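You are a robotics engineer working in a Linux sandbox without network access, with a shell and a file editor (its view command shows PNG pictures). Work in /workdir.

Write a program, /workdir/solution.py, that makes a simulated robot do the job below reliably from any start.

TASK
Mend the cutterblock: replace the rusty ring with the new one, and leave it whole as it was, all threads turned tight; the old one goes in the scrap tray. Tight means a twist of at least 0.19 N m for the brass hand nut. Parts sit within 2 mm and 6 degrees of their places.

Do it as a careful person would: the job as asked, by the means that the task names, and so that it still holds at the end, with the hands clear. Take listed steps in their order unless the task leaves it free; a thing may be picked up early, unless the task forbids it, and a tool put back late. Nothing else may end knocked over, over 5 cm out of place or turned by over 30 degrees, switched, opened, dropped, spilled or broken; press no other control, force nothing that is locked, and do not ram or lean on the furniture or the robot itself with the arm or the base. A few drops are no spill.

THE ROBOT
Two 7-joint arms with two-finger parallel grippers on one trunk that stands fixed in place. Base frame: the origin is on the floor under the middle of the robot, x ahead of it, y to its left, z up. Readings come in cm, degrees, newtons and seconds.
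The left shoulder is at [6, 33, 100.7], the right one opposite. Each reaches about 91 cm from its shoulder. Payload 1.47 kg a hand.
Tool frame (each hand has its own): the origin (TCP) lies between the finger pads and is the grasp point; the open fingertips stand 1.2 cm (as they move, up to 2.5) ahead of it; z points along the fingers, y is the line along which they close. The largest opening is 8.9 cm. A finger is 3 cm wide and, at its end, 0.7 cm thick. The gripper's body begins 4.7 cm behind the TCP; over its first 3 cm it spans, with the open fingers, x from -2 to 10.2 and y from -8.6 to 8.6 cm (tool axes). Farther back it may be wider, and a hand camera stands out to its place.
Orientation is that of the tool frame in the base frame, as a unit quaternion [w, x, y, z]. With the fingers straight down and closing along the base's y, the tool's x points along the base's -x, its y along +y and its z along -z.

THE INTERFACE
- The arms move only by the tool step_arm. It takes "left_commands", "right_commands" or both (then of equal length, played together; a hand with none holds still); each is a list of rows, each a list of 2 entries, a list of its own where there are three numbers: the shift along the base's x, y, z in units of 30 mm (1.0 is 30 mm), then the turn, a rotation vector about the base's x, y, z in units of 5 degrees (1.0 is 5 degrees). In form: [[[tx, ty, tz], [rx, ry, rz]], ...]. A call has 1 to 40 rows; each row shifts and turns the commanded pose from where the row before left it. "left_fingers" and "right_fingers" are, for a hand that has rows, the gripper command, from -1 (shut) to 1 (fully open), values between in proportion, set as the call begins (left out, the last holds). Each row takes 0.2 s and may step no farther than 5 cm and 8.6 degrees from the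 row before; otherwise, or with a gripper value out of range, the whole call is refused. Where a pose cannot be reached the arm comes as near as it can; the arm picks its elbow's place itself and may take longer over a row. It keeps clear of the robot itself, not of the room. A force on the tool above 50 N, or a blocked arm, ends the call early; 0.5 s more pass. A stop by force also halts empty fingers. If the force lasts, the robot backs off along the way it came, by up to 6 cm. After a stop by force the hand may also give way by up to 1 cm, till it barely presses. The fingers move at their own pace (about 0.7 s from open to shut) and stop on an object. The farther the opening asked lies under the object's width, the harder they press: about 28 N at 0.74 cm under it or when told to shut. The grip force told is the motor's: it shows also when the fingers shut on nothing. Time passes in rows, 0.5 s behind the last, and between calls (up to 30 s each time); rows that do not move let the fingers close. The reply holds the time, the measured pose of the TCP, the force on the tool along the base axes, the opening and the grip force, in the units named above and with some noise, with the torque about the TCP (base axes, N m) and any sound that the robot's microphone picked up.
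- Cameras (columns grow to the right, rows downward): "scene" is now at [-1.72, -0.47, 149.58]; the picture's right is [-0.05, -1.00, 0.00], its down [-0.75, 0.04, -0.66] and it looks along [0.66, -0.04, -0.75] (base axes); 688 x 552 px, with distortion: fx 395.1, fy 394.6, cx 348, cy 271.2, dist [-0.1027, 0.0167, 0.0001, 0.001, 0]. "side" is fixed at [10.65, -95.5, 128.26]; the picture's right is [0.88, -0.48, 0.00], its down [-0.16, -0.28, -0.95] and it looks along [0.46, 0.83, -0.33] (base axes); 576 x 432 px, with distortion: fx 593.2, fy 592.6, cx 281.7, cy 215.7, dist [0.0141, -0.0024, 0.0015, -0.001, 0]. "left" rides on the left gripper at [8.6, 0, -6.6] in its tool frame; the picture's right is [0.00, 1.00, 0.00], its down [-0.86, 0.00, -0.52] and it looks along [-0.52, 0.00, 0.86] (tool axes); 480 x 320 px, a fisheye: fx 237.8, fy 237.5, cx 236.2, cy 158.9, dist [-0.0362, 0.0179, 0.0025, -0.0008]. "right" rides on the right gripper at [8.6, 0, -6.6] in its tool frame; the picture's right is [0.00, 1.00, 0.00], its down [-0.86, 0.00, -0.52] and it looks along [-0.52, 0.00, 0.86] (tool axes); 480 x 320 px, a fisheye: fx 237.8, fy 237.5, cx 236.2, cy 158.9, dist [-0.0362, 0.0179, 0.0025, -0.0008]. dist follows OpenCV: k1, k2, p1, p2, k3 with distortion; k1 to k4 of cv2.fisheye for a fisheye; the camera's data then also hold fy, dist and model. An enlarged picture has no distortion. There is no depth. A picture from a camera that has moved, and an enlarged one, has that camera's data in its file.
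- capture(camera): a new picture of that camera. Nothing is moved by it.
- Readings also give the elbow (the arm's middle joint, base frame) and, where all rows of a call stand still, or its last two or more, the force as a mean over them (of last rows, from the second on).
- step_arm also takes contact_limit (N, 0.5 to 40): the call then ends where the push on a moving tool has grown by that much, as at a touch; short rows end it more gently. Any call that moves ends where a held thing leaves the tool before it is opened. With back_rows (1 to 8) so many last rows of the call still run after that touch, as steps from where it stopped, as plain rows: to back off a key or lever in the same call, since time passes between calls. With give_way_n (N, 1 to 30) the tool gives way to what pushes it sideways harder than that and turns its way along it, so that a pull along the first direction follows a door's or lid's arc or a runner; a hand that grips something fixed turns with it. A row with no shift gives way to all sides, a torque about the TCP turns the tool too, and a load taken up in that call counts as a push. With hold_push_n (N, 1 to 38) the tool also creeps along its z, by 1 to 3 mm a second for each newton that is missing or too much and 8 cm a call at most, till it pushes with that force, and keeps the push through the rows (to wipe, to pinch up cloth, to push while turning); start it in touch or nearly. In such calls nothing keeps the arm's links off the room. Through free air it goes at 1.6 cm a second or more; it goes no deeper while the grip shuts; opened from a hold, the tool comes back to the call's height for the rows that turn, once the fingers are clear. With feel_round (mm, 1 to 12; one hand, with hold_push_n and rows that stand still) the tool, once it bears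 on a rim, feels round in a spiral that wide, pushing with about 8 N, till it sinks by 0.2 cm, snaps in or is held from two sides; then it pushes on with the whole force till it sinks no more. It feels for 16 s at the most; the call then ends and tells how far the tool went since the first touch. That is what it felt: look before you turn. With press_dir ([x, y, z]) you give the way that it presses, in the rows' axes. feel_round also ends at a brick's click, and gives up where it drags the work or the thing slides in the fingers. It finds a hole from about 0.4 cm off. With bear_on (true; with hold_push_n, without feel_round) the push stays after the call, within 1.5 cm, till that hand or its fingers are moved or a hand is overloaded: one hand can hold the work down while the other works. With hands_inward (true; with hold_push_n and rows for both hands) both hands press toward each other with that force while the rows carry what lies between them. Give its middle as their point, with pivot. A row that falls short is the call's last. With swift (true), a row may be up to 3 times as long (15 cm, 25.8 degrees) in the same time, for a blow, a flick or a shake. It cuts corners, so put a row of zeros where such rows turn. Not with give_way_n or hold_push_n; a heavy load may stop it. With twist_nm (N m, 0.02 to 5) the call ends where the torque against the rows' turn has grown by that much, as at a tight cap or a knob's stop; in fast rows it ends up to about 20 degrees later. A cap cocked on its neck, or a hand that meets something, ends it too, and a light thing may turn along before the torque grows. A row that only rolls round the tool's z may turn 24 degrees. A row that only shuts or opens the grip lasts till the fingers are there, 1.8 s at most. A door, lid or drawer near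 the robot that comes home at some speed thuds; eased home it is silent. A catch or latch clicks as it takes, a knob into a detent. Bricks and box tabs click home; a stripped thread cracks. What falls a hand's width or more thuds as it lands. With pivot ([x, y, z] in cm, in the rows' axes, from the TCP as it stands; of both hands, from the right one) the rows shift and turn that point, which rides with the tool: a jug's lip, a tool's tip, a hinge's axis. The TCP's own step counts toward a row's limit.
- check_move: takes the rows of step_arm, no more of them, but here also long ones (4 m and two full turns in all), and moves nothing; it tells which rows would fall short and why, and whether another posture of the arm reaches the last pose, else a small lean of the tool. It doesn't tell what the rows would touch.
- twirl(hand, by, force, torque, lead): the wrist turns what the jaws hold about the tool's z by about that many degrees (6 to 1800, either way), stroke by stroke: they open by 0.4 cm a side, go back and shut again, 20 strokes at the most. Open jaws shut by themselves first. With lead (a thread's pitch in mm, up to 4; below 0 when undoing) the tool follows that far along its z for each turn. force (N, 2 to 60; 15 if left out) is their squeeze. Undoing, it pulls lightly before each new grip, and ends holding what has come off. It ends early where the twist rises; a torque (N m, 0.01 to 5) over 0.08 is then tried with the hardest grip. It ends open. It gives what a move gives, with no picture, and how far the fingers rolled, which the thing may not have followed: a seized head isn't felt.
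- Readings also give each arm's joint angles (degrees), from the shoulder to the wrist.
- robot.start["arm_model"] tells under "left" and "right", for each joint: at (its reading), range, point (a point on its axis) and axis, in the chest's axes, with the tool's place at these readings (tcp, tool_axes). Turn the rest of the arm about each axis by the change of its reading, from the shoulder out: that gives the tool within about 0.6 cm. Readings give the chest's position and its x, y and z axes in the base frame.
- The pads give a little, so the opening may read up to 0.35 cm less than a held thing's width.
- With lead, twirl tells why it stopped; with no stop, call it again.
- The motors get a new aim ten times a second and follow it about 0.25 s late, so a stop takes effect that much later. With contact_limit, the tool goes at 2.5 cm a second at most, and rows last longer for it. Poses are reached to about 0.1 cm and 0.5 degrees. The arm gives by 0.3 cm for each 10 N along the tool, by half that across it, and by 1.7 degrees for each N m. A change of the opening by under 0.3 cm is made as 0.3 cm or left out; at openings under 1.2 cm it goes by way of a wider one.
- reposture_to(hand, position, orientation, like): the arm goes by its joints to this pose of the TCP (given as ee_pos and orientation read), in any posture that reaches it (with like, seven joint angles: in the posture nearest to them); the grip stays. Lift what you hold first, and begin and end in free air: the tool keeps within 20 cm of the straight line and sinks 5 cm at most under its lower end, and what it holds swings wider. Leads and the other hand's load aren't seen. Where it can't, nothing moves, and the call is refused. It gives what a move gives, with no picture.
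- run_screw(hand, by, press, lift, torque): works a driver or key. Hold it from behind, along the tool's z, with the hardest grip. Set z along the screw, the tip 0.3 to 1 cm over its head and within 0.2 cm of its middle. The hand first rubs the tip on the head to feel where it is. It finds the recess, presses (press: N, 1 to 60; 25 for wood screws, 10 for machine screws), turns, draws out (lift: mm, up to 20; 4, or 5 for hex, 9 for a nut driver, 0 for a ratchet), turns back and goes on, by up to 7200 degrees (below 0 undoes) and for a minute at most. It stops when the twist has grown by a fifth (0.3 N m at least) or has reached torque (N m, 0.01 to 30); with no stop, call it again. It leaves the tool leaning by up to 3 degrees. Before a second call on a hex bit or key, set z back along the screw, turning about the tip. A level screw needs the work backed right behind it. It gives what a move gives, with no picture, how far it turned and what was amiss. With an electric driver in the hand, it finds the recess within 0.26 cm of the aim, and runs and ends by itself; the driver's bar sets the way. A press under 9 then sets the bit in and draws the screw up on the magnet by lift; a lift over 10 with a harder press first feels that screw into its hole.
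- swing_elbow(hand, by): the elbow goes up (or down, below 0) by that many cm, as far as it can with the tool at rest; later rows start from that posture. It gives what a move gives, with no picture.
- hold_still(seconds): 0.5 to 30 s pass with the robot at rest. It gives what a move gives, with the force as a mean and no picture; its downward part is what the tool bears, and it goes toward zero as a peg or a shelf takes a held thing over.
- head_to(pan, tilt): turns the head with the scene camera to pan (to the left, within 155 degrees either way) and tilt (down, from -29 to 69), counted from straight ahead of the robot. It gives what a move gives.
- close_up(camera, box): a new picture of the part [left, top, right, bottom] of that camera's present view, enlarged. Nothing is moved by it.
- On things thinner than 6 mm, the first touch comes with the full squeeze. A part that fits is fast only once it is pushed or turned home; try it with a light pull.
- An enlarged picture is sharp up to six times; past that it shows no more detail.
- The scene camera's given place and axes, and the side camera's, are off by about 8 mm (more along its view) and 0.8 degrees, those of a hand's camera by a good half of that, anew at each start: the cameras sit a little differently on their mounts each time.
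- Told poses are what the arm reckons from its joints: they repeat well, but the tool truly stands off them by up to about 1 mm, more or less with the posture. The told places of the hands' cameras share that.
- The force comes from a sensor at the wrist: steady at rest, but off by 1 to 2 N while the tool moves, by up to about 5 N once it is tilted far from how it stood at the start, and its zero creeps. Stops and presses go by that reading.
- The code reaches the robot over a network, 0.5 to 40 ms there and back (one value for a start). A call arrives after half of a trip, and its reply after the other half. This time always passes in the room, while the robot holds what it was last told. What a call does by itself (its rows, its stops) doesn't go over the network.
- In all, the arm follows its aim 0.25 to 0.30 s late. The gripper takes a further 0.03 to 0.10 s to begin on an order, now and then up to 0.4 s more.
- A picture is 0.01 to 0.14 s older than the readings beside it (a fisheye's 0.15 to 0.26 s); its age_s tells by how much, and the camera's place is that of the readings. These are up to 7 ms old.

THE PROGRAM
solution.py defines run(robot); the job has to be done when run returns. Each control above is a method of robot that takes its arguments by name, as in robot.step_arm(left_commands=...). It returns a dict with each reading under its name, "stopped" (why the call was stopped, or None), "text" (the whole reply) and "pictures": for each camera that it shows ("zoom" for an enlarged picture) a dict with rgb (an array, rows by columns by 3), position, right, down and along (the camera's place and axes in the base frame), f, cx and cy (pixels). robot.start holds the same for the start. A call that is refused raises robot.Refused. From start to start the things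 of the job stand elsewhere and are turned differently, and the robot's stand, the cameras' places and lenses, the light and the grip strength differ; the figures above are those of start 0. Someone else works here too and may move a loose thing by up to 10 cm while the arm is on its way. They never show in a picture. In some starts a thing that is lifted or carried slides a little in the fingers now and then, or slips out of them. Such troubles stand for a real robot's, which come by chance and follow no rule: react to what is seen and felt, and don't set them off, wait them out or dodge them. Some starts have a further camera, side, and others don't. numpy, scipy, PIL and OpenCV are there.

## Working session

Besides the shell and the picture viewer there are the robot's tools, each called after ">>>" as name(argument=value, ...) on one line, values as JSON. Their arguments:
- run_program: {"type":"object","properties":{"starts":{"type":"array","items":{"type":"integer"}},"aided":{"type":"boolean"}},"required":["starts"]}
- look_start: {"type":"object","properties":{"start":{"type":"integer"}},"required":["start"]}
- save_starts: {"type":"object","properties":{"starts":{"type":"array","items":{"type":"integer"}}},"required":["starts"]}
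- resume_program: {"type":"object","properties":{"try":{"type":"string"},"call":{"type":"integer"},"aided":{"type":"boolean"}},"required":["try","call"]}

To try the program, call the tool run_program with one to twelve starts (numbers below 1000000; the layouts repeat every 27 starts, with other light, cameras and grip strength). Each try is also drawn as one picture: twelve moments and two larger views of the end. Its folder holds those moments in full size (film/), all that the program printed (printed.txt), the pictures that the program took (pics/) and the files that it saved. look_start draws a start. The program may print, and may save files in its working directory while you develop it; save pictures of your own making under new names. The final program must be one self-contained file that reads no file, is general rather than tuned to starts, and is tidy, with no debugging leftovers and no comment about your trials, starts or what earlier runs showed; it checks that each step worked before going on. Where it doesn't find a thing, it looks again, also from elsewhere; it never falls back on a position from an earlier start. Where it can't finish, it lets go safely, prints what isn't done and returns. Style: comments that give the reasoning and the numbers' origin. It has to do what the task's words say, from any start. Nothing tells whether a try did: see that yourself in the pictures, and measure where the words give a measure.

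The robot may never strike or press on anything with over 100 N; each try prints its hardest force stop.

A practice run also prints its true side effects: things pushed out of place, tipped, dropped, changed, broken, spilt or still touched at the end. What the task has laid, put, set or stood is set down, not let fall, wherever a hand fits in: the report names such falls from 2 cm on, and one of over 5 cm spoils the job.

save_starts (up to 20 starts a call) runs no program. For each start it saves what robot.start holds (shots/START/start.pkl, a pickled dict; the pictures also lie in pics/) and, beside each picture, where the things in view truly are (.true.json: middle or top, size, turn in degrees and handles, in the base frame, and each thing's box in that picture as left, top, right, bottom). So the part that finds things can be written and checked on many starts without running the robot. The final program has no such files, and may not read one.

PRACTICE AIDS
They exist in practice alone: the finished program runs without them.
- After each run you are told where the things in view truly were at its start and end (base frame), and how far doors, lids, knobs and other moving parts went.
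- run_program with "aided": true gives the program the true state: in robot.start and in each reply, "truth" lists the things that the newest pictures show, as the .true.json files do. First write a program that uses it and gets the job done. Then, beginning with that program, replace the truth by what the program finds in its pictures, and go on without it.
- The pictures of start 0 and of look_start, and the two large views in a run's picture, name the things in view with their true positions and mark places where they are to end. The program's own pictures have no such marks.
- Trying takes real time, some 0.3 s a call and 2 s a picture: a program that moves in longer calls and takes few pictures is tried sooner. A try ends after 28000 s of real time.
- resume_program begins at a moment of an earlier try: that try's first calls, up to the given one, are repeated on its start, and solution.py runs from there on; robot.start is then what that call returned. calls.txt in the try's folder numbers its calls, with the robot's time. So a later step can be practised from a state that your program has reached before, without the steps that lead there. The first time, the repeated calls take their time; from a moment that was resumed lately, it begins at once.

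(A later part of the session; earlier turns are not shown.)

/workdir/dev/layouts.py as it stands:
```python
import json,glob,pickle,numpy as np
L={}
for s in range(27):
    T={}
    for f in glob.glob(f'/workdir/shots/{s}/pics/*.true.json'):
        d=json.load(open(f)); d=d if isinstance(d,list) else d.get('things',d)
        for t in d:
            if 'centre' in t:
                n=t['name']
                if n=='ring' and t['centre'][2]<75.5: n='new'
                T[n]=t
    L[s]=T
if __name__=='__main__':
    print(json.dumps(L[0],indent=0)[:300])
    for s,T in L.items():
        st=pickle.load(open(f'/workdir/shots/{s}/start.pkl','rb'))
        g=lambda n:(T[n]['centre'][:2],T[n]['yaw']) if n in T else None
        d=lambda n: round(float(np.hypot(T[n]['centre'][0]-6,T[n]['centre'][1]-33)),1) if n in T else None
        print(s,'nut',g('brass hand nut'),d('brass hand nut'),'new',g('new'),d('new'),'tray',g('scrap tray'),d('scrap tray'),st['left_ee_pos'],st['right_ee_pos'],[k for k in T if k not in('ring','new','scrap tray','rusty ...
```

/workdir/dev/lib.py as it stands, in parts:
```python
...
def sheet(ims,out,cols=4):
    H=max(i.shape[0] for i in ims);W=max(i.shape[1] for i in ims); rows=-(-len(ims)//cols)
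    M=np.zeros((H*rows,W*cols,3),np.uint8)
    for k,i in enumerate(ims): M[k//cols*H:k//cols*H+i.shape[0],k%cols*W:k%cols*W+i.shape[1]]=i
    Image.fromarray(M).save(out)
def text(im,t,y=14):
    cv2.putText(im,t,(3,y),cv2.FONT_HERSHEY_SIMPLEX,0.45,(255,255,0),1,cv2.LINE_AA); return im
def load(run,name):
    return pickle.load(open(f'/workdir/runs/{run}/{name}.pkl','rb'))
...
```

```bash
cd /workdir; cat src/c_vision.py src/d_finding.py
```

```text
# ---------------------------------------------------------------- pictures

class View:
    """A picture together with its camera's pose (x right, y down, z along the view)."""

    def __init__(self, picture, correction=None):
        self.data = picture
        self.rgb = picture["rgb"]
        axes = np.column_stack([picture["right"], picture["down"], picture["along"]])
        self.told = Pose(picture["position"], Rotation.from_matrix(axes).as_matrix())
        self.correct(correction)
        self.focal = np.array([picture["f"], picture.get("fy", picture["f"])])
        self.centre = np.array([picture["cx"], picture["cy"]])
        # Logarithms make contrast independent of exposure and colour cast;
        # the 12 keeps the grain of black parts from counting as edges.
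        self.log = np.log(self.rgb.astype(np.float32) + 12)
        self.slopes = {}

    def correct(self, correction):
        self.camera = self.told if correction is None else self.told @ correction

    def project(self, points):
        q = (np.asarray(points, float) - self.camera.p) @ self.camera.R
        xy, z, k = q[..., :2], q[..., 2:], self.data.get("dist")
        if self.data.get("model") == "fisheye":
            r = np.linalg.norm(xy, axis=-1, keepdims=True) + 1e-9
            t = np.arctan2(r, z)
            s = t * t
            xy = xy / r * t * (1 + s * (k[0] + s * (k[1] + s * (k[2] + s * k[3]))))
        else:
            xy = xy / np.maximum(z, 1e-3)
            if k is not None:
                s = np.minimum((xy * xy).sum(-1, keepdims=True), 2.0)
                tangential = np.array([k[3], k[2]])
                xy = (xy * (1 + s * (k[0] + s * (k[1] + s * k[4])) + 2 * (xy @ tangential)[..., None])
                      + s * tangential)
        return xy * self.focal + self.centre

    def contains(self, uv, margin=2):
        h, w = self.rgb.shape[:2]
        return ((uv[..., 0] > margin) & (uv[..., 0] < w - 1 - margin)
                & (uv[..., 1] > margin) & (uv[..., 1] < h - 1 - margin))

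    def pixels_per_cm(self, point):
        return self.focal[0] / np.linalg.norm(point - self.camera.p)

    @staticmethod
    def sample(image, uv):
        shape, flat_uv = uv.shape[:-1], uv.reshape(-1, 2).astype(np.float32)
        n = len(flat_uv)
        grid = np.pad(flat_uv, ((0, -n % 1024), (0, 0))).reshape(-1, 1024, 2)   # remap wants a 2-D map
        out = cv2.remap(image, grid, None, cv2.INTER_LINEAR, borderMode=cv2.BORDER_REPLICATE)
        return out.reshape(grid.shape[0] * 1024, -1)[:n].reshape(shape + image.shape[2:])

    def tones(self, blur):
        """Per pixel: brightness, redness and blueness, all as logarithms."""
        r, g, b = cv2.split(cv2.GaussianBlur(self.log, (0, 0), blur))
        return cv2.merge([(r + 2 * g + b) / 4, r - g, b - g])

    def slope(self, blur):
        """The structure tensor (xx, xy, yy), scaled so that a step of 1 in tone gives 1."""
        blur = round(2 * blur) / 2
        if blur not in self.slopes:
            tones = self.tones(blur) * np.float32([1, 2, 1.5])   # hue steps are small but telling
            scale = np.sqrt(2 * np.pi * (blur * blur + 1)) / 8
            gx, gy = (cv2.Sobel(tones, cv2.CV_32F, i, 1 - i, scale=scale) for i in (1, 0))
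            self.slopes[blur] = cv2.merge([(gx * gx).sum(2), (gx * gy).sum(2), (gy * gy).sum(2)])
        return self.slopes[blur]

    def edge_strength(self, uv, normal, blur):
        """How strongly the tone steps across the given normals, less its change along the edge."""
        t = self.sample(self.slope(blur), uv)
        nx, ny = normal[..., 0], normal[..., 1]
        across = np.maximum(t[..., 0] * nx * nx + 2 * t[..., 1] * nx * ny + t[..., 2] * ny * ny, 0)
        along = np.maximum(t[..., 0] + t[..., 2] - across, 0)
        return np.maximum(np.sqrt(across) - 1.5 * np.sqrt(along), 0)


def hidden_by(blockers, eye, points):
    """Which points lie behind one of the blockers, each (pose, radius, lowest z, highest z)."""
    hidden = np.zeros(points.shape[:-1], bool)
    for pose, radius, low, high in blockers:
        a, b = pose.inverse().apply(eye), pose.inverse().apply(points)
        d = b - a
        dz = np.where(np.abs(d[..., 2]) < 1e-6, 1e-6, d[..., 2])
        t0, t1 = (low - a[2]) / dz, (high - a[2]) / dz
        t0, t1 = np.maximum(np.minimum(t0, t1), 0), np.minimum(np.maximum(t0, t1), 0.995)
        t = np.clip(-(d[..., :2] @ a[:2]) / ((d[..., :2] ** 2).sum(-1) + 1e-9), t0, t1)
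        hidden |= (t0 < t1) & (np.linalg.norm(a[:2] + t[..., None] * d[..., :2], axis=-1) < radius)
    return hidden


def outline(view, shape, places, axes, blockers=(), stride=1):
    """For many poses of a shape: its edge points' pixels, normals and weights (0 if unseen)."""
    rows = shape.rows[::stride]
    points, tangents, first, second = (rows[:, i:i + 3] @ axes.transpose(0, 2, 1) for i in (0, 3, 6, 9))
    points = points + places[:, None]
    sight = unit(view.camera.p - points)
    facing = np.maximum((first * sight).sum(-1), (second * sight).sum(-1))
    uv = view.project(points)
    along = unit(view.project(points + 0.02 * tangents) - uv)
    seen = view.contains(uv) & ~hidden_by(blockers, view.camera.p, points)
    weight = rows[:, 12] * seen * np.clip((facing - 0.05) / 0.15, 0, 1)
    return uv, np.stack([-along[..., 1], along[..., 0]], -1), weight


def match(views, shape, places, axes, blur_cm, blockers=(), stride=1):
    """For many poses: the share (0 to 1) of the shape's visible edges that the pictures show."""
    hit, total = np.zeros(len(places)), np.zeros(len(places))
    for view in views:
        blur = np.clip(blur_cm * view.pixels_per_cm(places[0]), 1, 8)
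        for i in range(0, len(places), 1500):
            part = slice(i, i + 1500)
            uv, normal, weight = outline(view, shape, places[part], axes[part], blockers, stride)
            s = view.edge_strength(uv, normal, blur) ** 2
            hit[part] += (weight * s / (s + 0.07 ** 2)).sum(1)    # a step of 7 % counts half
            total[part] += weight.sum(1)
    # A pose that shows only a few edges must not win on those few.
    return hit / np.maximum(total, 0.22 * len(views) * shape.rows[::stride, 12].sum())


def score(views, shape, pose, blockers=()):
    return float(match(views, shape, pose.p[None], pose.R[None], 0.02, blockers)[0])


def trace(view, shape, pose, reach_cm, blockers=()):
    """Looks for the true edge beside each model point; gives points, pixels, normals, weights."""
    uv, normal, weight = (a[0] for a in outline(view, shape, pose.p[None], pose.R[None], blockers))
    keep = weight > 0
    uv, normal, weight, points = uv[keep], normal[keep], weight[keep], shape.rows[keep, :3]
    if not keep.any():
        return points, uv, normal, weight
    scale = view.pixels_per_cm(pose.p)
    reach = max(2.5, reach_cm * scale)
    steps = np.linspace(-reach, reach, 25)
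    s = view.edge_strength(uv[:, None] + steps[:, None] * normal[:, None], normal[:, None],
                           np.clip(0.02 * scale, 1, 3))
    # Of several edges the nearer is likelier, unless it is much fainter.
    peak = (s[:, 1:-1] >= s[:, :-2]) & (s[:, 1:-1] >= s[:, 2:])
    merit = peak * s[:, 1:-1] / (s[:, 1:-1] + 0.1) * np.exp(-(steps[1:-1] / reach) ** 2)
    k, i = merit.argmax(1) + 1, np.arange(len(s))
    a, b, c = s[i, k - 1], s[i, k], s[i, k + 1]
    shift = steps[k] + (steps[1] - steps[0]) * np.clip((c - a) / (2 * (2 * b - a - c) + 1e-9), -1, 1)
    weight = weight * (merit.max(1) > 0) * b * b / (b * b + 0.07 ** 2)
    return points, uv + shift[:, None] * normal, normal, weight


def misfit(view, pose, traced):
    """Weighted distances (cm) of the model's edges from the traced ones."""
    points, uv, normal, weight = traced
    gap = ((view.project(pose.apply(points)) - uv) * normal).sum(1) / view.pixels_per_cm(pose.p)
    return gap, weight


def nudged(pose, x):
    """The pose shifted by x[:3] cm and turned by x[3:] degrees, both in its own axes."""
    return pose @ Pose(x[:3], from_rotvec(x[3:]))


def refine(views, shape, pose, doubt, blockers=(), reaches=(0.2, 0.12, 0.07, 0.05)):
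    """Pulls a roughly right pose onto the edges.

    doubt holds the uncertainty of each of the part's six freedoms (cm and
    degrees, in its own axes); a 0 keeps that freedom fixed.
    """
    free = np.flatnonzero(np.array(doubt) > 0)
    doubt = np.array(doubt, float)[free]
    for reach in reaches:
        traces = [(v, trace(v, shape, pose, reach, blockers)) for v in views]
        for _ in range(3):
            def gaps(x):
                return np.concatenate([misfit(v, nudged(pose, x), t)[0] for v, t in traces])
            gap = gaps(np.zeros(6))
            weight = np.concatenate([t[3] for _, t in traces]) / (1 + (gap / (reach / 3)) ** 2) ** 2
            J = np.column_stack([(gaps(np.eye(6)[k] * 0.01) - gap) / 0.01 for k in free])
            # An edge point is good to about 0.5 mm, given that neighbours err alike.
            x = np.zeros(6)
            x[free] = np.linalg.solve(J.T @ (J * weight[:, None]) + np.diag((0.05 / doubt) ** 2),
                                      -J.T @ (gap * weight))
            pose = nudged(pose, x)
    return pose


def lattice(*axes):
    return np.stack(np.meshgrid(*axes, indexing="ij"), -1).reshape(-1, len(axes))


def span(reach, step):
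    n = int(round(reach / step))
    return np.arange(-n, n + 1) * step


def best_apart(places, merits, count, apart):
    """Indices of the best few places that lie well apart from each other."""
    merits, chosen = np.array(merits, float), []
    while len(chosen) < count and merits.max() > -np.inf:
        chosen.append(int(merits.argmax()))
        merits[np.linalg.norm(places - places[chosen[-1]], axis=1) < apart] = -np.inf
    return chosen


def best_spin(views, shape, pose, blockers):
    """Tries every turn about the part's own axis, in steps that move its rim by under 1.5 mm."""
    axes = np.array([pose.spun(a).R for a in np.arange(0, shape.period or 1, 3.0)])
    merits = match(views, shape, np.tile(pose.p, (len(axes), 1)), axes, 0.05, blockers)
    return Pose(pose.p, axes[merits.argmax()])


def fit(views, shape, guess, reach, heights=(0,), axes=None, doubt=(1, 1, 1, 0, 0, 5), blockers=()):
    """The pose near the guess that fits the pictures best, and its score.

    Only the round edges count at first, so that the turn needn't be known.
    Other heights are tried along the line of sight: they change the size of
    the outline, not its place in the picture.
    """
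    sight = guess.p - views[-1].camera.p
    step = max(0.14, reach / 14)
    sideways = lattice(span(reach, step), span(reach, step), [0])
    places = np.vstack([guess.p + sideways + sight * h / sight[2] for h in heights])
    axes = guess.R[None] if axes is None else axes
    places, axes = np.repeat(places, len(axes), 0), np.tile(axes, (len(places), 1, 1))
    merits = match(views[-1:], shape.rough, places, axes, 0.55 * step, blockers)
    found = []
    # Turning a part by a radian counts like shifting it by 2 cm.
    for i in best_apart(np.hstack([places, 2 * axes[:, :, 2]]), merits, 3, 0.6):
        pose = refine(views, shape.rough, Pose(places[i], axes[i]), tuple(doubt[:5]) + (0,), blockers, (2 * step, step))
        pose = refine(views, shape, best_spin(views, shape, pose, blockers), doubt, blockers)
        found.append((pose, score(views, shape, pose, blockers)))
    return max(found, key=lambda f: f[1])


def calibrate(sightings, height=None):
    """The hand camera's true place on its mount, from the nut seen from several sides.

    Each sighting is a view and the nut's pose as it appears in it. The mount
    is right when all of them agree on one nut. No view of a tool that points
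    down tells the camera's height from the nut's; a felt height settles that.
    """
    yaw = sightings[0][1].yaw
    middle = np.mean([pose.p for _, pose in sightings], 0)
    traces = [trace(view, NUT, pose.spun(wrap(yaw - pose.yaw) - wrap(yaw - pose.yaw, NUT.period)), 0.07)
              for view, pose in sightings]

    def unpack(x):
        return Pose(x[:3], from_rotvec(x[3:6])), level(middle + x[6:9], yaw + x[9])

    def residuals(x):
        mount, nut = unpack(x)
        out = [x[:3] / 0.6, x[3:6] / 0.5]       # how far the mount is said to be off: cm, degrees
        if height is not None:
            out.append([(nut.p[2] - height) / 0.01])
        for (view, _), traced in zip(sightings, traces):
            view.correct(mount)
            gap, weight = misfit(view, nut, traced)
            out.append(gap * np.sqrt(weight) / 0.1)
        return np.concatenate(out)

    return unpack(least_squares(residuals, np.zeros(10), diff_step=None).x)
```

```bash
cd /workdir; cat dev/base.py dev/lib.py dev/kin.py; cat solution.py | tail -120
```

```text
import numpy as np, cv2, pickle
from scipy.spatial.transform import Rotation as Rot
from PIL import Image

def R_of(q):
    return Rot.from_quat([q[1],q[2],q[3],q[0]]).as_matrix()
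DOWN=np.diag([-1.,1,-1])
def Rz(d): return Rot.from_euler('z',d,degrees=True).as_matrix()
def Ry(d): return Rot.from_euler('y',d,degrees=True).as_matrix()
def Rx(d): return Rot.from_euler('x',d,degrees=True).as_matrix()
def project(p,P):
    P=np.atleast_2d(np.asarray(P,float))-p['position']
    x,y,z=P@p['right'],P@p['down'],P@p['along']
    d=p.get('dist'); fy=p.get('fy',p['f'])
    if d is None: u,v=x/z,y/z
    elif p.get('model')=='fisheye':
        r=np.hypot(x,y)+1e-12; t=np.arctan2(r,z); t2=t*t
        td=t*(1+t2*(d[0]+t2*(d[1]+t2*(d[2]+t2*d[3]))))
        u,v=x/r*td,y/r*td
    else:
        a,b=x/z,y/z; r2=a*a+b*b; k=1+r2*(d[0]+r2*(d[1]+r2*d[4]))
        u=a*k+2*d[2]*a*b+d[3]*(r2+2*a*a); v=b*k+d[2]*(r2+2*b*b)+2*d[3]*a*b
    return np.stack([p['f']*u+p['cx'],fy*v+p['cy']],1)
class Arm:
    def __init__(s,robot,hand):
        s.r=robot; s.h=hand; s.last=robot.start
        s.p=np.array(robot.start[hand+'_ee_pos'],float); s.R=R_of(robot.start[hand+'_orientation'])
    def sync(s,rep=None):
        if rep is not None: s.last=rep
        s.p=np.array(s.last[s.h+'_ee_pos'],float); s.R=R_of(s.last[s.h+'_orientation'])
    def go(s,p=None,R=None,step=3.0,turn=8.0,fingers=None,extra=0,**kw):
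        p=s.p if p is None else np.array(p,float); R=s.R if R is None else R
        d=p-s.p; rv=np.degrees(Rot.from_matrix(R@s.R.T).as_rotvec())
        n=max(1,int(np.ceil(np.linalg.norm(d)/step-1e-6)),int(np.ceil(np.linalg.norm(rv)/turn-1e-6)))
        rows=[[list(d/n/3),list(rv/n/5)]]*n+[[[0,0,0],[0,0,0]]]*extra
        for i in range(0,len(rows),40):
            a={s.h+'_commands':rows[i:i+40]}
            if fingers is not None: a[s.h+'_fingers']=fingers
            s.last=s.r.step_arm(**a,**kw)
            if s.last['stopped']: break
        if s.last['stopped']: s.sync()
        else: s.p=p; s.R=R
        return s.last
    def show(s,tag=''):
        l=s.last;h=s.h
        print(tag,'t',l['time_s'],'pos',l[h+'_ee_pos'],'cmd',np.round(s.p,2),'q',l[h+'_orientation'],'F',l[h+'_ft_force'],'T',l[h+'_wrist_torque'],'w',l[h+'_gripper_width'],'g',l[h+'_grasp_force'],'J',l[h+'_joint angles'],'stop',l['stopped'])
def zoom(robot,cam,pic,P,half,name=None):
    u,v=project(pic,P)[0]
    H,W=pic['rgb'].shape[:2]
    hv=half*H/W
    u=np.clip(u,half,W-half); v=np.clip(v,hv,H-hv)
    r=robot.close_up(camera=cam,box=[float(u-half),float(v-hv),float(u+half),float(v+hv)])
    z=r['pictures']['zoom']
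    if name: 
        Image.fromarray(z['rgb']).save(name+'.png'); pickle.dump(z,open(name+'.pkl','wb'))
    return z
def cap(robot,cam,name=None):
    z=robot.capture(camera=cam)['pictures'][cam]
    if name: 
        Image.fromarray(z['rgb']).save(name+'.png'); pickle.dump(z,open(name+'.pkl','wb'))
    return z
def ext(w): return float(np.interp(w,[0,2,4,4.6,5.4,6.5,7.5,8.9],[2.45,2.54,2.42,2.36,2.25,2.02,1.76,1.23]))
def fw(w): return float(np.clip(w/8.9*2-1,-1,1))
def truth(robot,names=('nut','bearing','collar','ring'),cam='side',zmin=81.5):
    p=robot.capture(camera=cam)
    print('   TRUE',[(t['name'],t['centre'],t['yaw'],t['tilt']) for t in p.get('truth',[]) if 'centre' in t and any(n in t['name'] for n in names) and not (76.5<t['centre'][2]<zmin and t['name']=='ring')])
import glob,pickle
for _f in sorted(glob.glob('/workdir/src/[a-z]_*.py')): exec(compile(open(_f).read(),_f,'exec'),globals())
from PIL import Image
def draw(view,items,scale=1,gain=1.3):
    im=np.clip(view.rgb*gain,0,255).astype(np.uint8); im=cv2.resize(im,None,fx=scale,fy=scale,interpolation=cv2.INTER_CUBIC)
    for it in items:
        shape,pose=it[:2]; bl=it[2] if len(it)>2 else ()
        uv,n,w=(a[0] for a in outline(view,shape,pose.p[None],pose.R[None],bl))
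        for p,ww in zip(uv,w):
            if ww>0: cv2.circle(im,(int(((p[0]+.5)*scale-.5)*16),int(((p[1]+.5)*scale-.5)*16)),16,(0,255,255),-1,cv2.LINE_AA,4)
    return im
def sheet(ims,out,cols=4):
    H=max(i.shape[0] for i in ims);W=max(i.shape[1] for i in ims); rows=-(-len(ims)//cols)
    M=np.zeros((H*rows,W*cols,3),np.uint8)
    for k,i in enumerate(ims): M[k//cols*H:k//cols*H+i.shape[0],k%cols*W:k%cols*W+i.shape[1]]=i
    Image.fromarray(M).save(out)
def text(im,t,y=14):
    cv2.putText(im,t,(3,y),cv2.FONT_HERSHEY_SIMPLEX,0.45,(255,255,0),1,cv2.LINE_AA); return im
def load(run,name):
    return pickle.load(open(f'/workdir/runs/{run}/{name}.pkl','rb'))
np.set_printoptions(precision=2,suppress=True,linewidth=200)
import numpy as np, pickle
from scipy.spatial.transform import Rotation as Rot
from scipy.optimize import least_squares
def fk(m,q):
    R=np.eye(3);t=np.zeros(3); pts=[]
    for i in range(7):
        a=np.array(m['axis'][i]);a/=np.linalg.norm(a);p=np.array(m['point'][i])
        Ri=Rot.from_rotvec(a*np.radians(q[i]-m['at'][i])).as_matrix()
        pts.append(R@p+t)
        t=R@(p-Ri@p)+t;R=R@Ri
    return R@np.array(m['tcp'])+t+[0,0,100.7], R@np.array(m['tool_axes']).T, np.array(pts)+[0,0,100.7]
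if __name__=='__main__':
    st=pickle.load(open('shots/0/start.pkl','rb'))
    m=st['arm_model']['left']
    print(fk(m,[37.3, 34.3, -32.8, 74.1, 18.2, 76.8, -175.1]))
    for q4 in range(-3,60,4):
        q=list(m['at']);q[3]=q4
        p,R,pts=fk(m,q); print(q4,np.linalg.norm(pts[4]-pts[0]))
    p,R,pts=fk(m,m['at']); print(pts[6]-pts[5],p-pts[5])
import numpy as np, cv2, pickle
from scipy.spatial.transform import Rotation as Rot
from PIL import Image

def R_of(q):
    return Rot.from_quat([q[1],q[2],q[3],q[0]]).as_matrix()
DOWN=np.diag([-1.,1,-1])
def Rz(d): return Rot.from_euler('z',d,degrees=True).as_matrix()
def Ry(d): return Rot.from_euler('y',d,degrees=True).as_matrix()
def Rx(d): return Rot.from_euler('x',d,degrees=True).as_matrix()
def project(p,P):
    P=np.atleast_2d(np.asarray(P,float))-p['position']
    x,y,z=P@p['right'],P@p['down'],P@p['along']
    d=p.get('dist'); fy=p.get('fy',p['f'])
    if d is None: u,v=x/z,y/z
    elif p.get('model')=='fisheye':
        r=np.hypot(x,y)+1e-12; t=np.arctan2(r,z); t2=t*t
        td=t*(1+t2*(d[0]+t2*(d[1]+t2*(d[2]+t2*d[3]))))
        u,v=x/r*td,y/r*td
    else:
        a,b=x/z,y/z; r2=a*a+b*b; k=1+r2*(d[0]+r2*(d[1]+r2*d[4]))
        u=a*k+2*d[2]*a*b+d[3]*(r2+2*a*a); v=b*k+d[2]*(r2+2*b*b)+2*d[3]*a*b
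    return np.stack([p['f']*u+p['cx'],fy*v+p['cy']],1)
class Arm:
    def __init__(s,robot,hand):
        s.r=robot; s.h=hand; s.last=robot.start
        s.p=np.array(robot.start[hand+'_ee_pos'],float); s.R=R_of(robot.start[hand+'_orientation'])
    def sync(s,rep=None):
        if rep is not None: s.last=rep
        s.p=np.array(s.last[s.h+'_ee_pos'],float); s.R=R_of(s.last[s.h+'_orientation'])
    def go(s,p=None,R=None,step=3.0,turn=8.0,fingers=None,extra=0,**kw):
        p=s.p if p is None else np.array(p,float); R=s.R if R is None else R
        d=p-s.p; rv=np.degrees(Rot.from_matrix(R@s.R.T).as_rotvec())
        n=max(1,int(np.ceil(np.linalg.norm(d)/step-1e-6)),int(np.ceil(np.linalg.norm(rv)/turn-1e-6)))
        rows=[[list(d/n/3),list(rv/n/5)]]*n+[[[0,0,0],[0,0,0]]]*extra
        for i in range(0,len(rows),40):
            a={s.h+'_commands':rows[i:i+40]}
            if fingers is not None: a[s.h+'_fingers']=fingers
            s.last=s.r.step_arm(**a,**kw)
            if s.last['stopped']: break
        if s.last['stopped']: s.sync()
        else: s.p=p; s.R=R
        return s.last
    def show(s,tag=''):
        l=s.last;h=s.h
        print(tag,'t',l['time_s'],'pos',l[h+'_ee_pos'],'cmd',np.round(s.p,2),'q',l[h+'_orientation'],'F',l[h+'_ft_force'],'T',l[h+'_wrist_torque'],'w',l[h+'_gripper_width'],'g',l[h+'_grasp_force'],'J',l[h+'_joint angles'],'stop',l['stopped'])
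def zoom(robot,cam,pic,P,half,name=None):
    u,v=project(pic,P)[0]
    H,W=pic['rgb'].shape[:2]
    hv=half*H/W
    u=np.clip(u,half,W-half); v=np.clip(v,hv,H-hv)
    r=robot.close_up(camera=cam,box=[float(u-half),float(v-hv),float(u+half),float(v+hv)])
    z=r['pictures']['zoom']
    if name: 
        Image.fromarray(z['rgb']).save(name+'.png'); pickle.dump(z,open(name+'.pkl','wb'))
    return z
def cap(robot,cam,name=None):
    z=robot.capture(camera=cam)['pictures'][cam]
    if name: 
        Image.fromarray(z['rgb']).save(name+'.png'); pickle.dump(z,open(name+'.pkl','wb'))
    return z
def ext(w): return float(np.interp(w,[0,2,4,4.6,5.4,6.5,7.5,8.9],[2.45,2.54,2.42,2.36,2.25,2.02,1.76,1.23]))
def fw(w): return float(np.clip(w/8.9*2-1,-1,1))
def truth(robot,names=('nut','bearing','collar','ring'),cam='side',zmin=81.5):
    p=robot.capture(camera=cam)
    print('   TRUE',[(t['name'],t['centre'],t['yaw'],t['tilt']) for t in p.get('truth',[]) if 'centre' in t and any(n in t['name'] for n in names) and not (76.5<t['centre'][2]<zmin and t['name']=='ring')])
import time
def save(name,pic,rep,extra=None):
    d=dict(pic); d['tool']=(np.array(rep['left_ee_pos']),R_of(rep['left_orientation'])); d['truth']=extra; d['rep']={k:v for k,v in rep.items() if k not in('pictures','truth')}
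    pickle.dump(d,open(name+'.pkl','wb'))
def run(robot):
    t0=time.time()
    L=Arm(robot,'left'); Rr=Arm(robot,'right')
    def O(y): return Rz(y)@DOWN
    Rr.go([28,-42,108],step=5); L.last=Rr.last
    robot.head_to(pan=5,tilt=47)
    rep=robot.capture(camera='scene'); pic=rep['pictures']['scene']; T=rep['truth']; save('scene',pic,L.last,T)
    z=robot.close_up(camera='scene',box=[194,150,494,390])['pictures']['zoom']; save('scene_zoom',z,L.last,T); print(z['rgb'].shape)
    nut=[t for t in T if 'nut' in t['name'] and 'centre' in t][0]['centre']
    def look(name,half=75,P=None):
        L.last=robot.hold_still(seconds=0.5)
        rep=robot.capture(camera='left'); pic=rep['pictures']['left']; save(name+'_full',pic,L.last,rep.get('truth'))
        u,v=project(pic,P)[0]; u=np.clip(u,half,480-half); v=np.clip(v,half,320-half)
        r=robot.close_up(camera='left',box=[float(u-half),float(v-half),float(u+half),float(v+half)])
        save(name,r['pictures']['zoom'],L.last,r.get('truth')); L.show(name); print('real',time.time()-t0, L.last['left_elbow'])
    ys=[50,175,300]
    if robot.start['left_joint angles'][6]>0: ys=ys[::-1]
    L.go([nut[0]-8,nut[1],104],O(ys[0]),step=5); look('n0',60,nut)
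    L.go([nut[0],nut[1],93],O(ys[0])); look('n1',70,nut)
    def roll(d):
        n=int(np.ceil(abs(d)/24)); L.last=robot.step_arm(left_commands=[[[0,0,0],[0,0,d/n/5]]]*n); L.R=Rz(d)@L.R
    roll(ys[1]-ys[0]); look('n2',70,nut)
    roll(ys[2]-ys[1]); look('n3',70,nut)
    roll(ys[1]-ys[2])
    L.go(fingers=-1); L.go([nut[0]+0.0,nut[1],92.2]); L.go([nut[0],nut[1],90.5],step=0.15,contact_limit=5); L.show('touch'); L.last=robot.hold_still(seconds=0.5); L.show('still')
    L.go([nut[0],nut[1],93]); 
    L.go([nut[0]-12,nut[1]-8,104],step=5,fingers=1); look('wide',50,nut)
    print(robot.check_move(left_commands=[[[3,0,0],[0,0,0]],[[3,0,0],[0,0,0]]]))
    if 'side' in robot.start['pictures']:
        for w in (8.9,6.5):
            L.go([55,0,100],O(147),fingers=fw(w),step=5)
            p=robot.capture(camera='side')['pictures']['side']; u,v=project(p,[55,0,110])[0]
            save(f'g{w}',robot.close_up(camera='side',box=[u-160,v-120,u+160,v+120])['pictures']['zoom'],L.last)
        L.go([55,0,100],O(237),step=5)
        save(f'g_side',robot.close_up(camera='side',box=[u-160,v-120,u+160,v+120])['pictures']['zoom'],L.last)
```

```bash
cd /workdir; python3 dev/layouts.py; cat shots/0/pics/*left*.true.json | head -c 3500; ls shots/0 shots/0/pics
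```

```text
{
"ring": {
"name": "ring",
"centre": [
69.5,
17.0,
84.1
],
"size": [
5.7,
5.7,
1.8
],
"yaw": 30.0,
"tilt": 0,
"foot_top_z": [
83.2,
85.0
],
"box": [
218,
234,
244,
249
]
},
"new": {
"name": "ring",
"centre": [
60.5,
2.2,
74.9
],
"size": [
5.7,
5.7,
1.8
],
"yaw": 75.0,
"tilt": 0,
"foot_top_z": [
74.
0 nut ([69.5, 17.0], -90.0) 65.5 new ([60.5, 2.2], 75.0) 62.6 tray ([63.0, -11.3], -111.0) 72.2 [34.92, 17.89, 111.16] [37.73, -10.49, 109.19] []
1 nut ([69.5, 12.0], -90.0) 66.9 new ([57.1, 7.3], 83.0) 57.2 tray ([59.3, -9.2], -118.0) 68.0 [37.72, 26.79, 107.53] [37.67, -10.53, 106.75] []
2 nut ([69.5, 12.0], -90.0) 66.9 new ([55.3, 2.1], -127.0) 58.2 tray ([62.5, -14.2], -127.0) 73.6 [40.4, 22.64, 109.07] [37.67, -10.81, 107.91] []
3 nut ([74.5, 27.0], -90.0) 68.8 new ([60.5, 10.8], 100.0) 58.8 tray ([77.3, -3.0], -110.0) 79.9 [39.58, 31.07, 112.32] [50.16, -5.0, 104.48] []
4 nut ([69.5, 17.0], -90.0) 65.5 new ([58.2, 5.5], 14.0) 59.0 tray None None [36.93, 27.95, 109.83] [37.7, -10.64, 108.25] []
5 nut ([69.5, 17.0], -90.0) 65.5 new ([58.4, 2.9], -33.0) 60.4 tray None None [39.86, 23.54, 105.4] [38.28, -8.19, 108.71] ['setting stand']
6 nut ([69.5, 12.0], -90.0) 66.9 new ([55.5, 3.3], 155.0) 57.7 tray None None [33.39, 20.48, 113.93] [36.37, -14.55, 110.82] []
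7 nut ([69.5, 22.0], -90.0) 64.4 new ([61.0, 5.2], -21.0) 61.6 tray ([65.2, -8.7], -112.0) 72.4 [46.69, 35.57, 105.77] [37.96, -9.83, 109.28] ['setting stand']
8 nut ([69.5, 17.0], -90.0) 65.5 new ([55.6, 7.3], 27.0) 55.9 tray None None [36.61, 28.28, 109.91] [37.37, -11.81, 114.57] []
9 nut ([69.5, 7.0], -90.0) 68.6 new ([62.9, -7.0], 66.0) 69.6 tray None None [36.89, 13.16, 111.27] [36.98, -12.94, 113.57] []
10 nut ([69.5, 22.0], -90.0) 64.4 new ([82.1, 8.6], -108.0) 79.9 tray None None [38.78, 25.3, 115.11] [38.27, -8.36, 115.29] []
11 nut ([69.5, 12.0], -90.0) 66.9 new ([69.0, 0.0], 84.0) 71.1 tray None None [34.43, 18.67, 111.32] [37.66, -10.67, 107.16] []
12 nut ([69.5, 27.0], -90.0) 63.8 new ([55.5, 21.5], -46.0) 50.8 tray None None [50.29, 42.27, 104.88] [38.78, -5.51, 111.52] ['setting stand']
13 nut ([69.5, 17.0], -90.0) 65.5 new ([54.5, 5.0], -166.0) 56.0 tray ([62.4, -7.6], -95.0) 69.5 [33.22, 20.77, 113.65] [37.7, -10.41, 111.59] []
14 nut ([74.5, 22.0], -90.0) 69.4 new ([68.6, 7.6], 164.0) 67.6 tray ([74.9, -6.3], -73.0) 79.3 [37.73, 26.8, 112.56] [48.34, -8.58, 104.36] []
15 nut ([69.5, 17.0], -90.0) 65.5 new ([58.8, 2.9], -135.0) 60.8 tray ([59.6, -14.9], -107.0) 71.9 [37.5, 27.07, 114.74] [37.57, -11.08, 110.45] []
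16 nut ([69.5, 7.0], -90.0) 68.6 new ([75.8, -6.1], 172.0) 80.0 tray ([60.5, -12.7], -165.0) 71.1 [40.3, 22.75, 105.98] [36.85, -13.28, 108.87] ['setting stand']
17 nut ([74.5, 22.0], -90.0) 69.4 new ([61.6, 11.4], 136.0) 59.6 tray None None [41.16, 30.16, 114.11] [37.84, -10.21, 112.94] []
18 nut ([69.5, 27.0], -90.0) 63.8 new ([67.1, 13.4], -141.0) 64.2 tray ([58.4, -0.1], -107.0) 62.0 [34.41, 35.86, 111.97] [39.1, -2.76, 105.19] []
19 nut ([69.5, 7.0], -90.0) 68.6 new ([59.9, -7.8], -142.0) 67.6 tray None None [35.45, 16.47, 112.18] [37.32, -11.88, 111.45] []
20 nut ([69.5, 17.0], -90.0) 65.5 new ([75.9, 0.3], 77.0) 77.2 tray ([59.6, -10.6], -77.0) 69.1 [33.44, 20.41, 112.14] [38.78, -5.34, 106.58] []
21 nut ([69.5, 22.0], -90.0) 64.4 new ([55.7, -1.5], -89.0) 60.5 tray ([69.2, 0.2], -17.0) 71.2 [40.72, 28.92, 104.97] [45.38, -9.03, 105.05] ['setting stand']
22 nut ([69.5, 22.0], -90.0) 64.4 new ([69.8, 6.3], 73.0) 69.2 tray ([57.9, -5.4], -101.0) 64.6 [35.65, 29.58, 111.44] [38.84, -4.93, 104.91] []
23 nut ([69.5, 22.0], -90.0) 64.4 new ([56.0, 8.5], 3.0) 55.7 tray ([70.5, 2.1], -134.0) 71.5 [50.45, 42.73, 107.17] [38.73, -5.82, 105.11] ['setting stand']
24 nut ([69.5, 12.0], -90.0) 66.9 new ([63.1, -3.1], -116.0) 67.6 tray None None [35.52, 16.47, 109.27] [37.77, -10.28, 108.65] []
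25 nut ([74.5, 22.0], -90.0) 69.4 new ([70.7, 6.6], 125.0) 69.9 tray None None [39.2, 24.59, 104.6] [38.25, -8.51, 106.19] []
26 nut ([74.5, 22.0], -90.0) 69.4 new ([70.4, 5.0], -15.0) 70.2 tray None None [37.56, 31.93, 112.52] [38.45, -7.52, 107.55] []
{"time_s": 0.0, "things": [{"name": "ring", "centre": [69.5, 17.0, 77.1], "size": [5.7, 5.7, 1.8], "yaw": -70.0, "tilt": 0, "foot_top_z": [76.2, 78.0], "box": [219, 212, 243, 223]}, {"name": "ring", "centre": [69.5, 17.0, 78.5], "size": [5.7, 5.7, 1.8], "yaw": -50.0, "tilt": 0, "foot_top_z": [77.6, 79.4], "box": [219, 217, 243, 227]}, {"name": "ring", "centre": [69.5, 17.0, 79.9], "size": [5.7, 5.7, 1.8], "yaw": -30.0, "tilt": 0, "foot_top_z": [79.0, 80.8], "box": [218, 221, 243, 232]}, {"name": "ring", "centre": [69.5, 17.0, 81.3], "size": [5.7, 5.7, 1.8], "yaw": -10.0, "tilt": 0, "foot_top_z": [80.4, 82.2], "box": [218, 224, 243, 237]}, {"name": "ring", "centre": [60.5, 2.2, 74.9], "size": [5.7, 5.7, 1.8], "yaw": 75.0, "tilt": 0, "foot_top_z": [74.0, 75.8], "box": [157, 178, 182, 200]}, {"name": "ring", "centre": [69.5, 17.0, 84.1], "size": [5.7, 5.7, 1.8], "yaw": 30.0, "tilt": 0, "foot_top_z": [83.2, 85.0], "box": [218, 234, 244, 249]}, {"name": "top collar", "centre": [69.5, 17.0, 85.2], "size": [4.9, 4.9, 1.2], "yaw": 50.0, "tilt": 0, "foot_top_z": [84.6, 85.8], "box": [220, 240, 241, 249]}, {"name": "guide bearing", "centre": [69.5, 17.0, 86.5], "size": [4.6, 4.6, 1.4], "yaw": -90.0, "tilt": 0, "foot_top_z": [85.8, 87.2], "box": [220, 245, 241, 257]}, {"name": "brass hand nut", "centre": [69.5, 17.0, 88.1], "size": [4.1, 4.1, 1.7], "yaw": -90.0, "tilt": 0, "foot_top_z": [87.3, 89.0], "box": [221, 251, 240, 267]}, {"name": "rusty ring", "centre": [69.5, 17.0, 82.7], "size": [5.7, 5.7, 1.8], "yaw": 10.0, "tilt": 0, "foot_top_z":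 [81.8, 83.6], "box": [218, 229, 243, 239]}, {"name": "scrap tray", "top": [63.0, -11.3, 74.4], "size": [12.4, 10.4], "yaw": -111.0}, {"name": "scrap tray", "centre": [63.0, -11.3, 75.2], "size": [13.0, 11.0, 2.5], "yaw": -111.0, "tilt": 0, "foot_top_z": [74.0, 76.5], "box": [98, 172, 150, 217]}]}shots/0:
pics
start.pkl

shots/0/pics:
000_left.json
000_left.png
000_left.true.json
000_right.json
000_right.png
000_right.true.json
000_scene.json
000_scene.png
000_scene.true.json
000_side.json
000_side.png
000_side.true.json
```

View /workdir/start0/pics/000_scene.png

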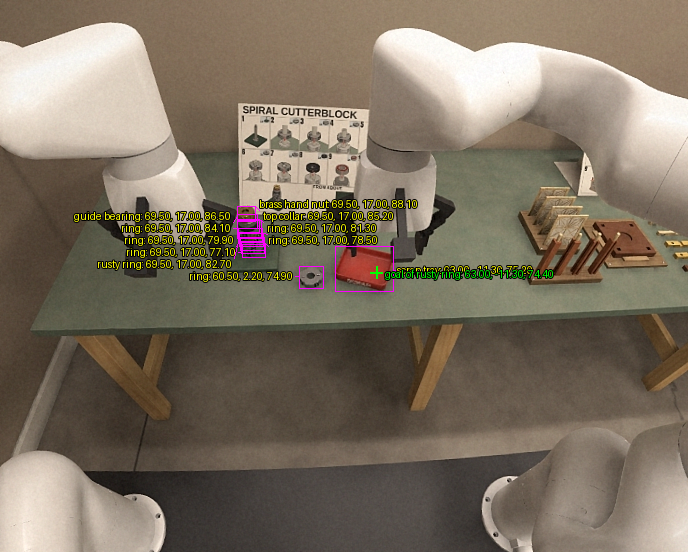

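```bash
cd /workdir; cat > /tmp/m.py <<'E'
exec(open('/workdir/dev/lib.py').read())
ims=[]
for s in (3,10,16,12,21,25,9,22,2,14):
    p=load(f'013_start{s}','scene_zoom'); ims.append(text(cv2.resize(p['rgb'],None,fx=0.6,fy=0.6,interpolation=cv2.INTER_AREA),str(s)))
print(p['rgb'].shape)
sheet(ims,'/tmp/a.png',4)
ims=[]
for s in (3,10,16,12,21,25,9,22,2,14):
    p=load(f'013_start{s}','wide_full'); ims.append(text(p['rgb'].copy(),str(s)))
sheet(ims,'/tmp/b.png',4)
E
python3 /tmp/m.py
```

```text
(548, 688, 3)
```

View /tmp/a.png

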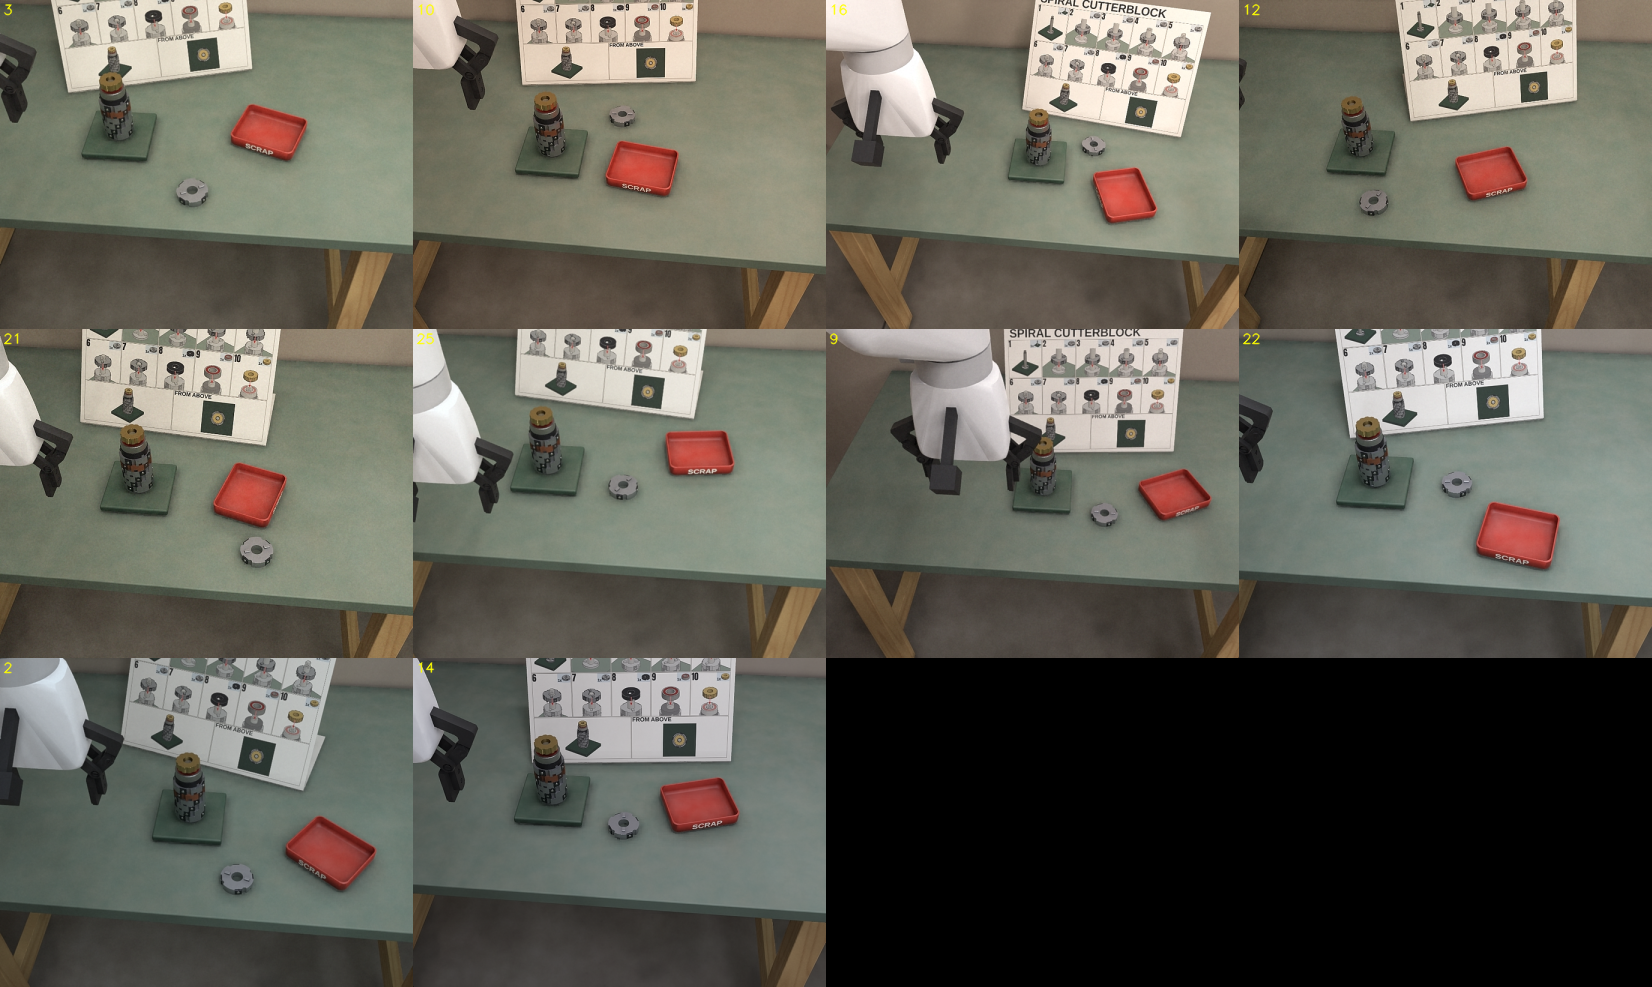

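View /tmp/b.png

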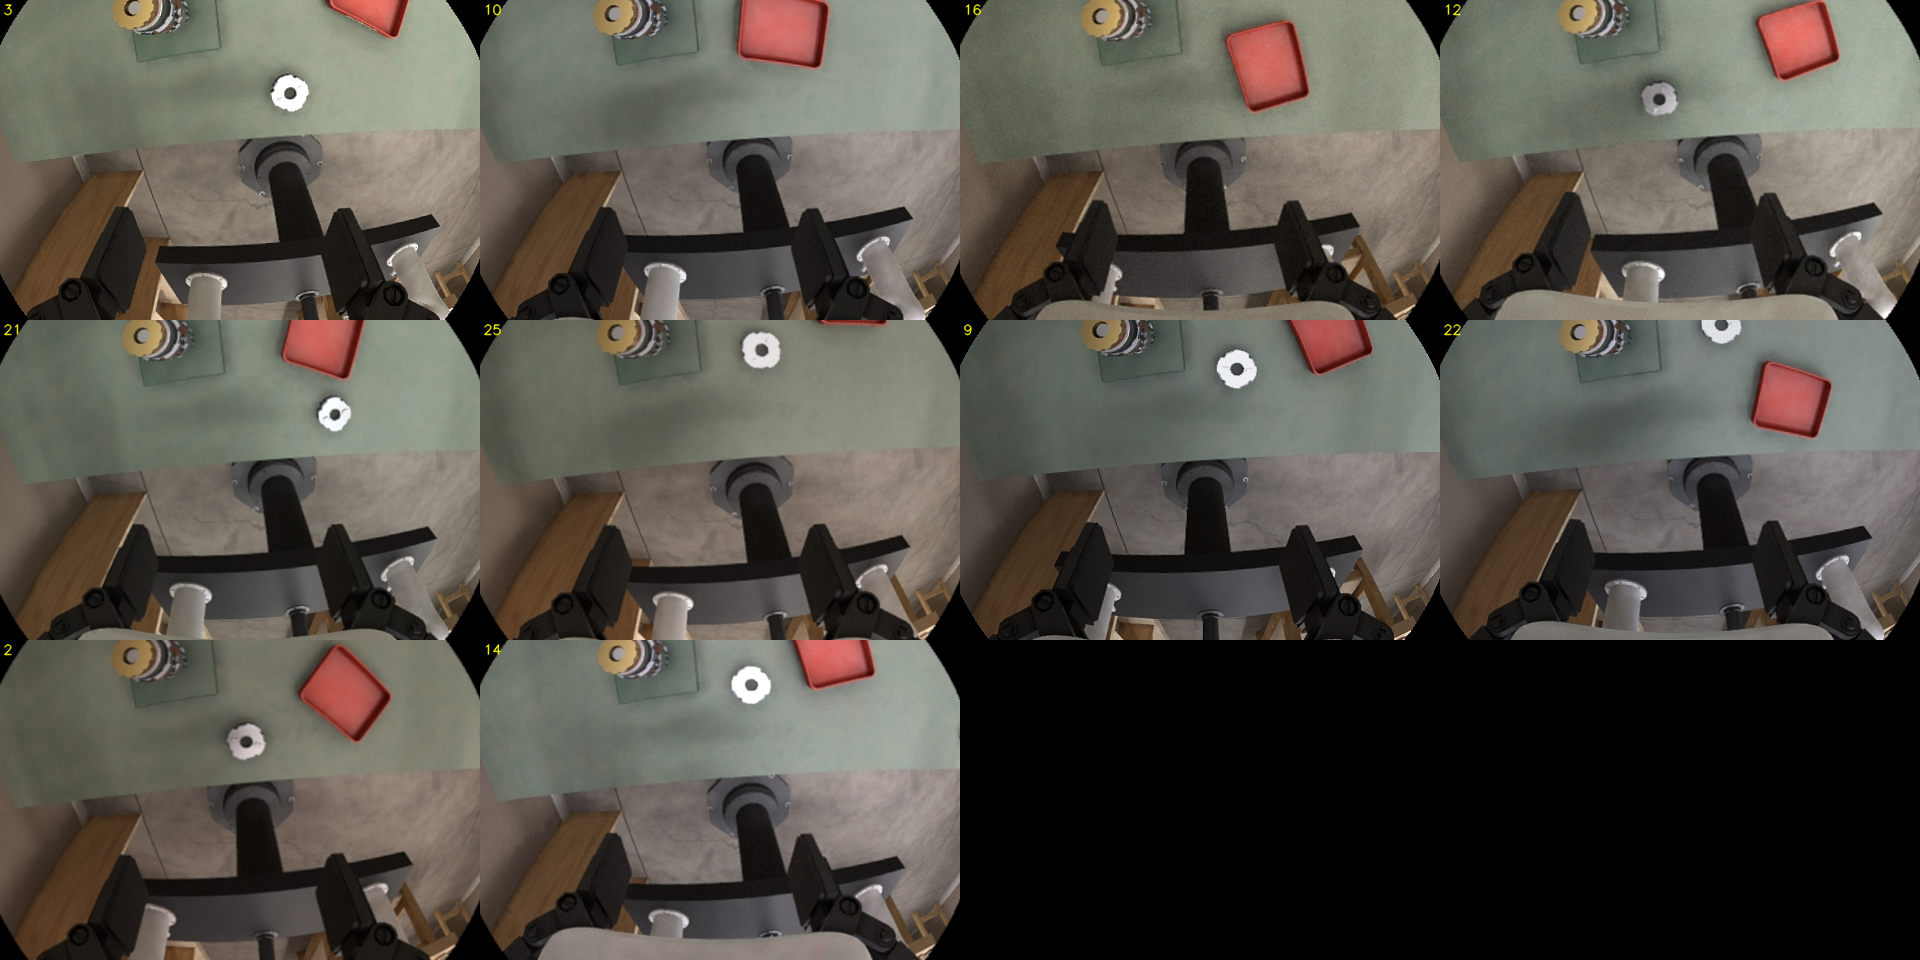

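```bash
cd /workdir; cat > /tmp/m.py <<'E'
exec(open('/workdir/dev/lib.py').read())
st=pickle.load(open('shots/0/start.pkl','rb'))
print({k:v for k,v in st['arm_model']['left'].items()})
print([k for k in st])
print({k:v for k,v in st['pictures']['left'].items() if k!='rgb'})
import os
fs=sorted(glob.glob('runs/007_start0/*.pkl')); print([os.path.basename(f)[:-4] for f in fs])
ims=[]
for f in fs:
    n=os.path.basename(f)[:-4]
    if n.startswith(('h_','s_','t_')):
        p=pickle.load(open(f,'rb')); ims.append(text(cv2.resize(np.clip(p['rgb']*1.4,0,255).astype(np.uint8),(380,380),interpolation=cv2.INTER_AREA),n))
sheet(ims[:20],'/tmp/a.png',5)
E
python3 /tmp/m.py; grep -i -E "leaflet|sheet|card" all_truth.txt | head -5 | cut -c1-400
```

```text
{'at': [68.83, -34.08, -28.16, 119.41, -15.39, 91.37, -135.38], 'range': [[-175.0, 175.0], [-116.0, 118.0], [-175.0, 175.0], [-3.0, 181.0], [-175.0, 175.0], [-95.0, 178.0], [-175.0, 175.0]], 'point': [[6.0, 33.0, 0.0], [6.0, 33.0, 0.0], [0.07, 48.31, 24.27], [3.77, 45.63, 26.86], [29.48, 23.19, 35.14], [29.48, 23.19, 35.14], [34.9, 17.87, 25.44]], 'axis': [[0.0, 0.0, -1.0], [0.9325, 0.3612, 0.0], [0.2024, -0.5225, -0.8283], [0.6809, 0.683, -0.2644], [-0.7125, 0.7013, -0.0236], [0.7014, 0.7127, 0.001], [-0.0005, -0.0009, 1.0]], 'slides': [False, False, False, False, False, False, False], 'tcp': [34.91, 17.89, 10.46], 'tool_axes': [[-1.0, -0.0013, -0.0005], [-0.0013, 1.0, 0.0009], [0.0005, 0.0009, -1.0]]}
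['stopped', 'text', 'time_s', 'left_ee_pos', 'left_orientation', 'left_ft_force', 'left_wrist_torque', 'left_gripper_width', 'left_grasp_force', 'left_joint angles', 'left_elbow', 'right_ee_pos', 'right_orientation', 'right_ft_force', 'right_wrist_torque', 'right_gripper_width', 'right_grasp_force', 'right_joint angles', 'right_elbow', 'chest position', 'chest axes', 'head pan, tilt', 'pictures', 'arm_model']
{'position': array([ 26.23,  17.94, 117.74]), 'right': array([-0.,  1.,  0.]), 'down': array([0.86, 0.  , 0.52]), 'along': array([ 0.52,  0.  , -0.86]), 'f': 237.8, 'cx': 236.2, 'cy': 158.9, 'fy': 237.5, 'dist': array([-0.04,  0.02,  0.  , -0.  ]), 'model': 'fisheye', 'age_s': 0.251}
['a_bare', 'a_bearing', 'a_collar', 'a_rusty', 'a_top', 'h_bearing', 'h_collar', 'h_new', 'h_new2', 'h_nut', 'h_rusty', 'h_top', 's_bearing', 's_collar', 's_rusty', 's_top', 't_bearing', 't_collar', 't_new', 't_nut', 't_rusty', 't_top']
```

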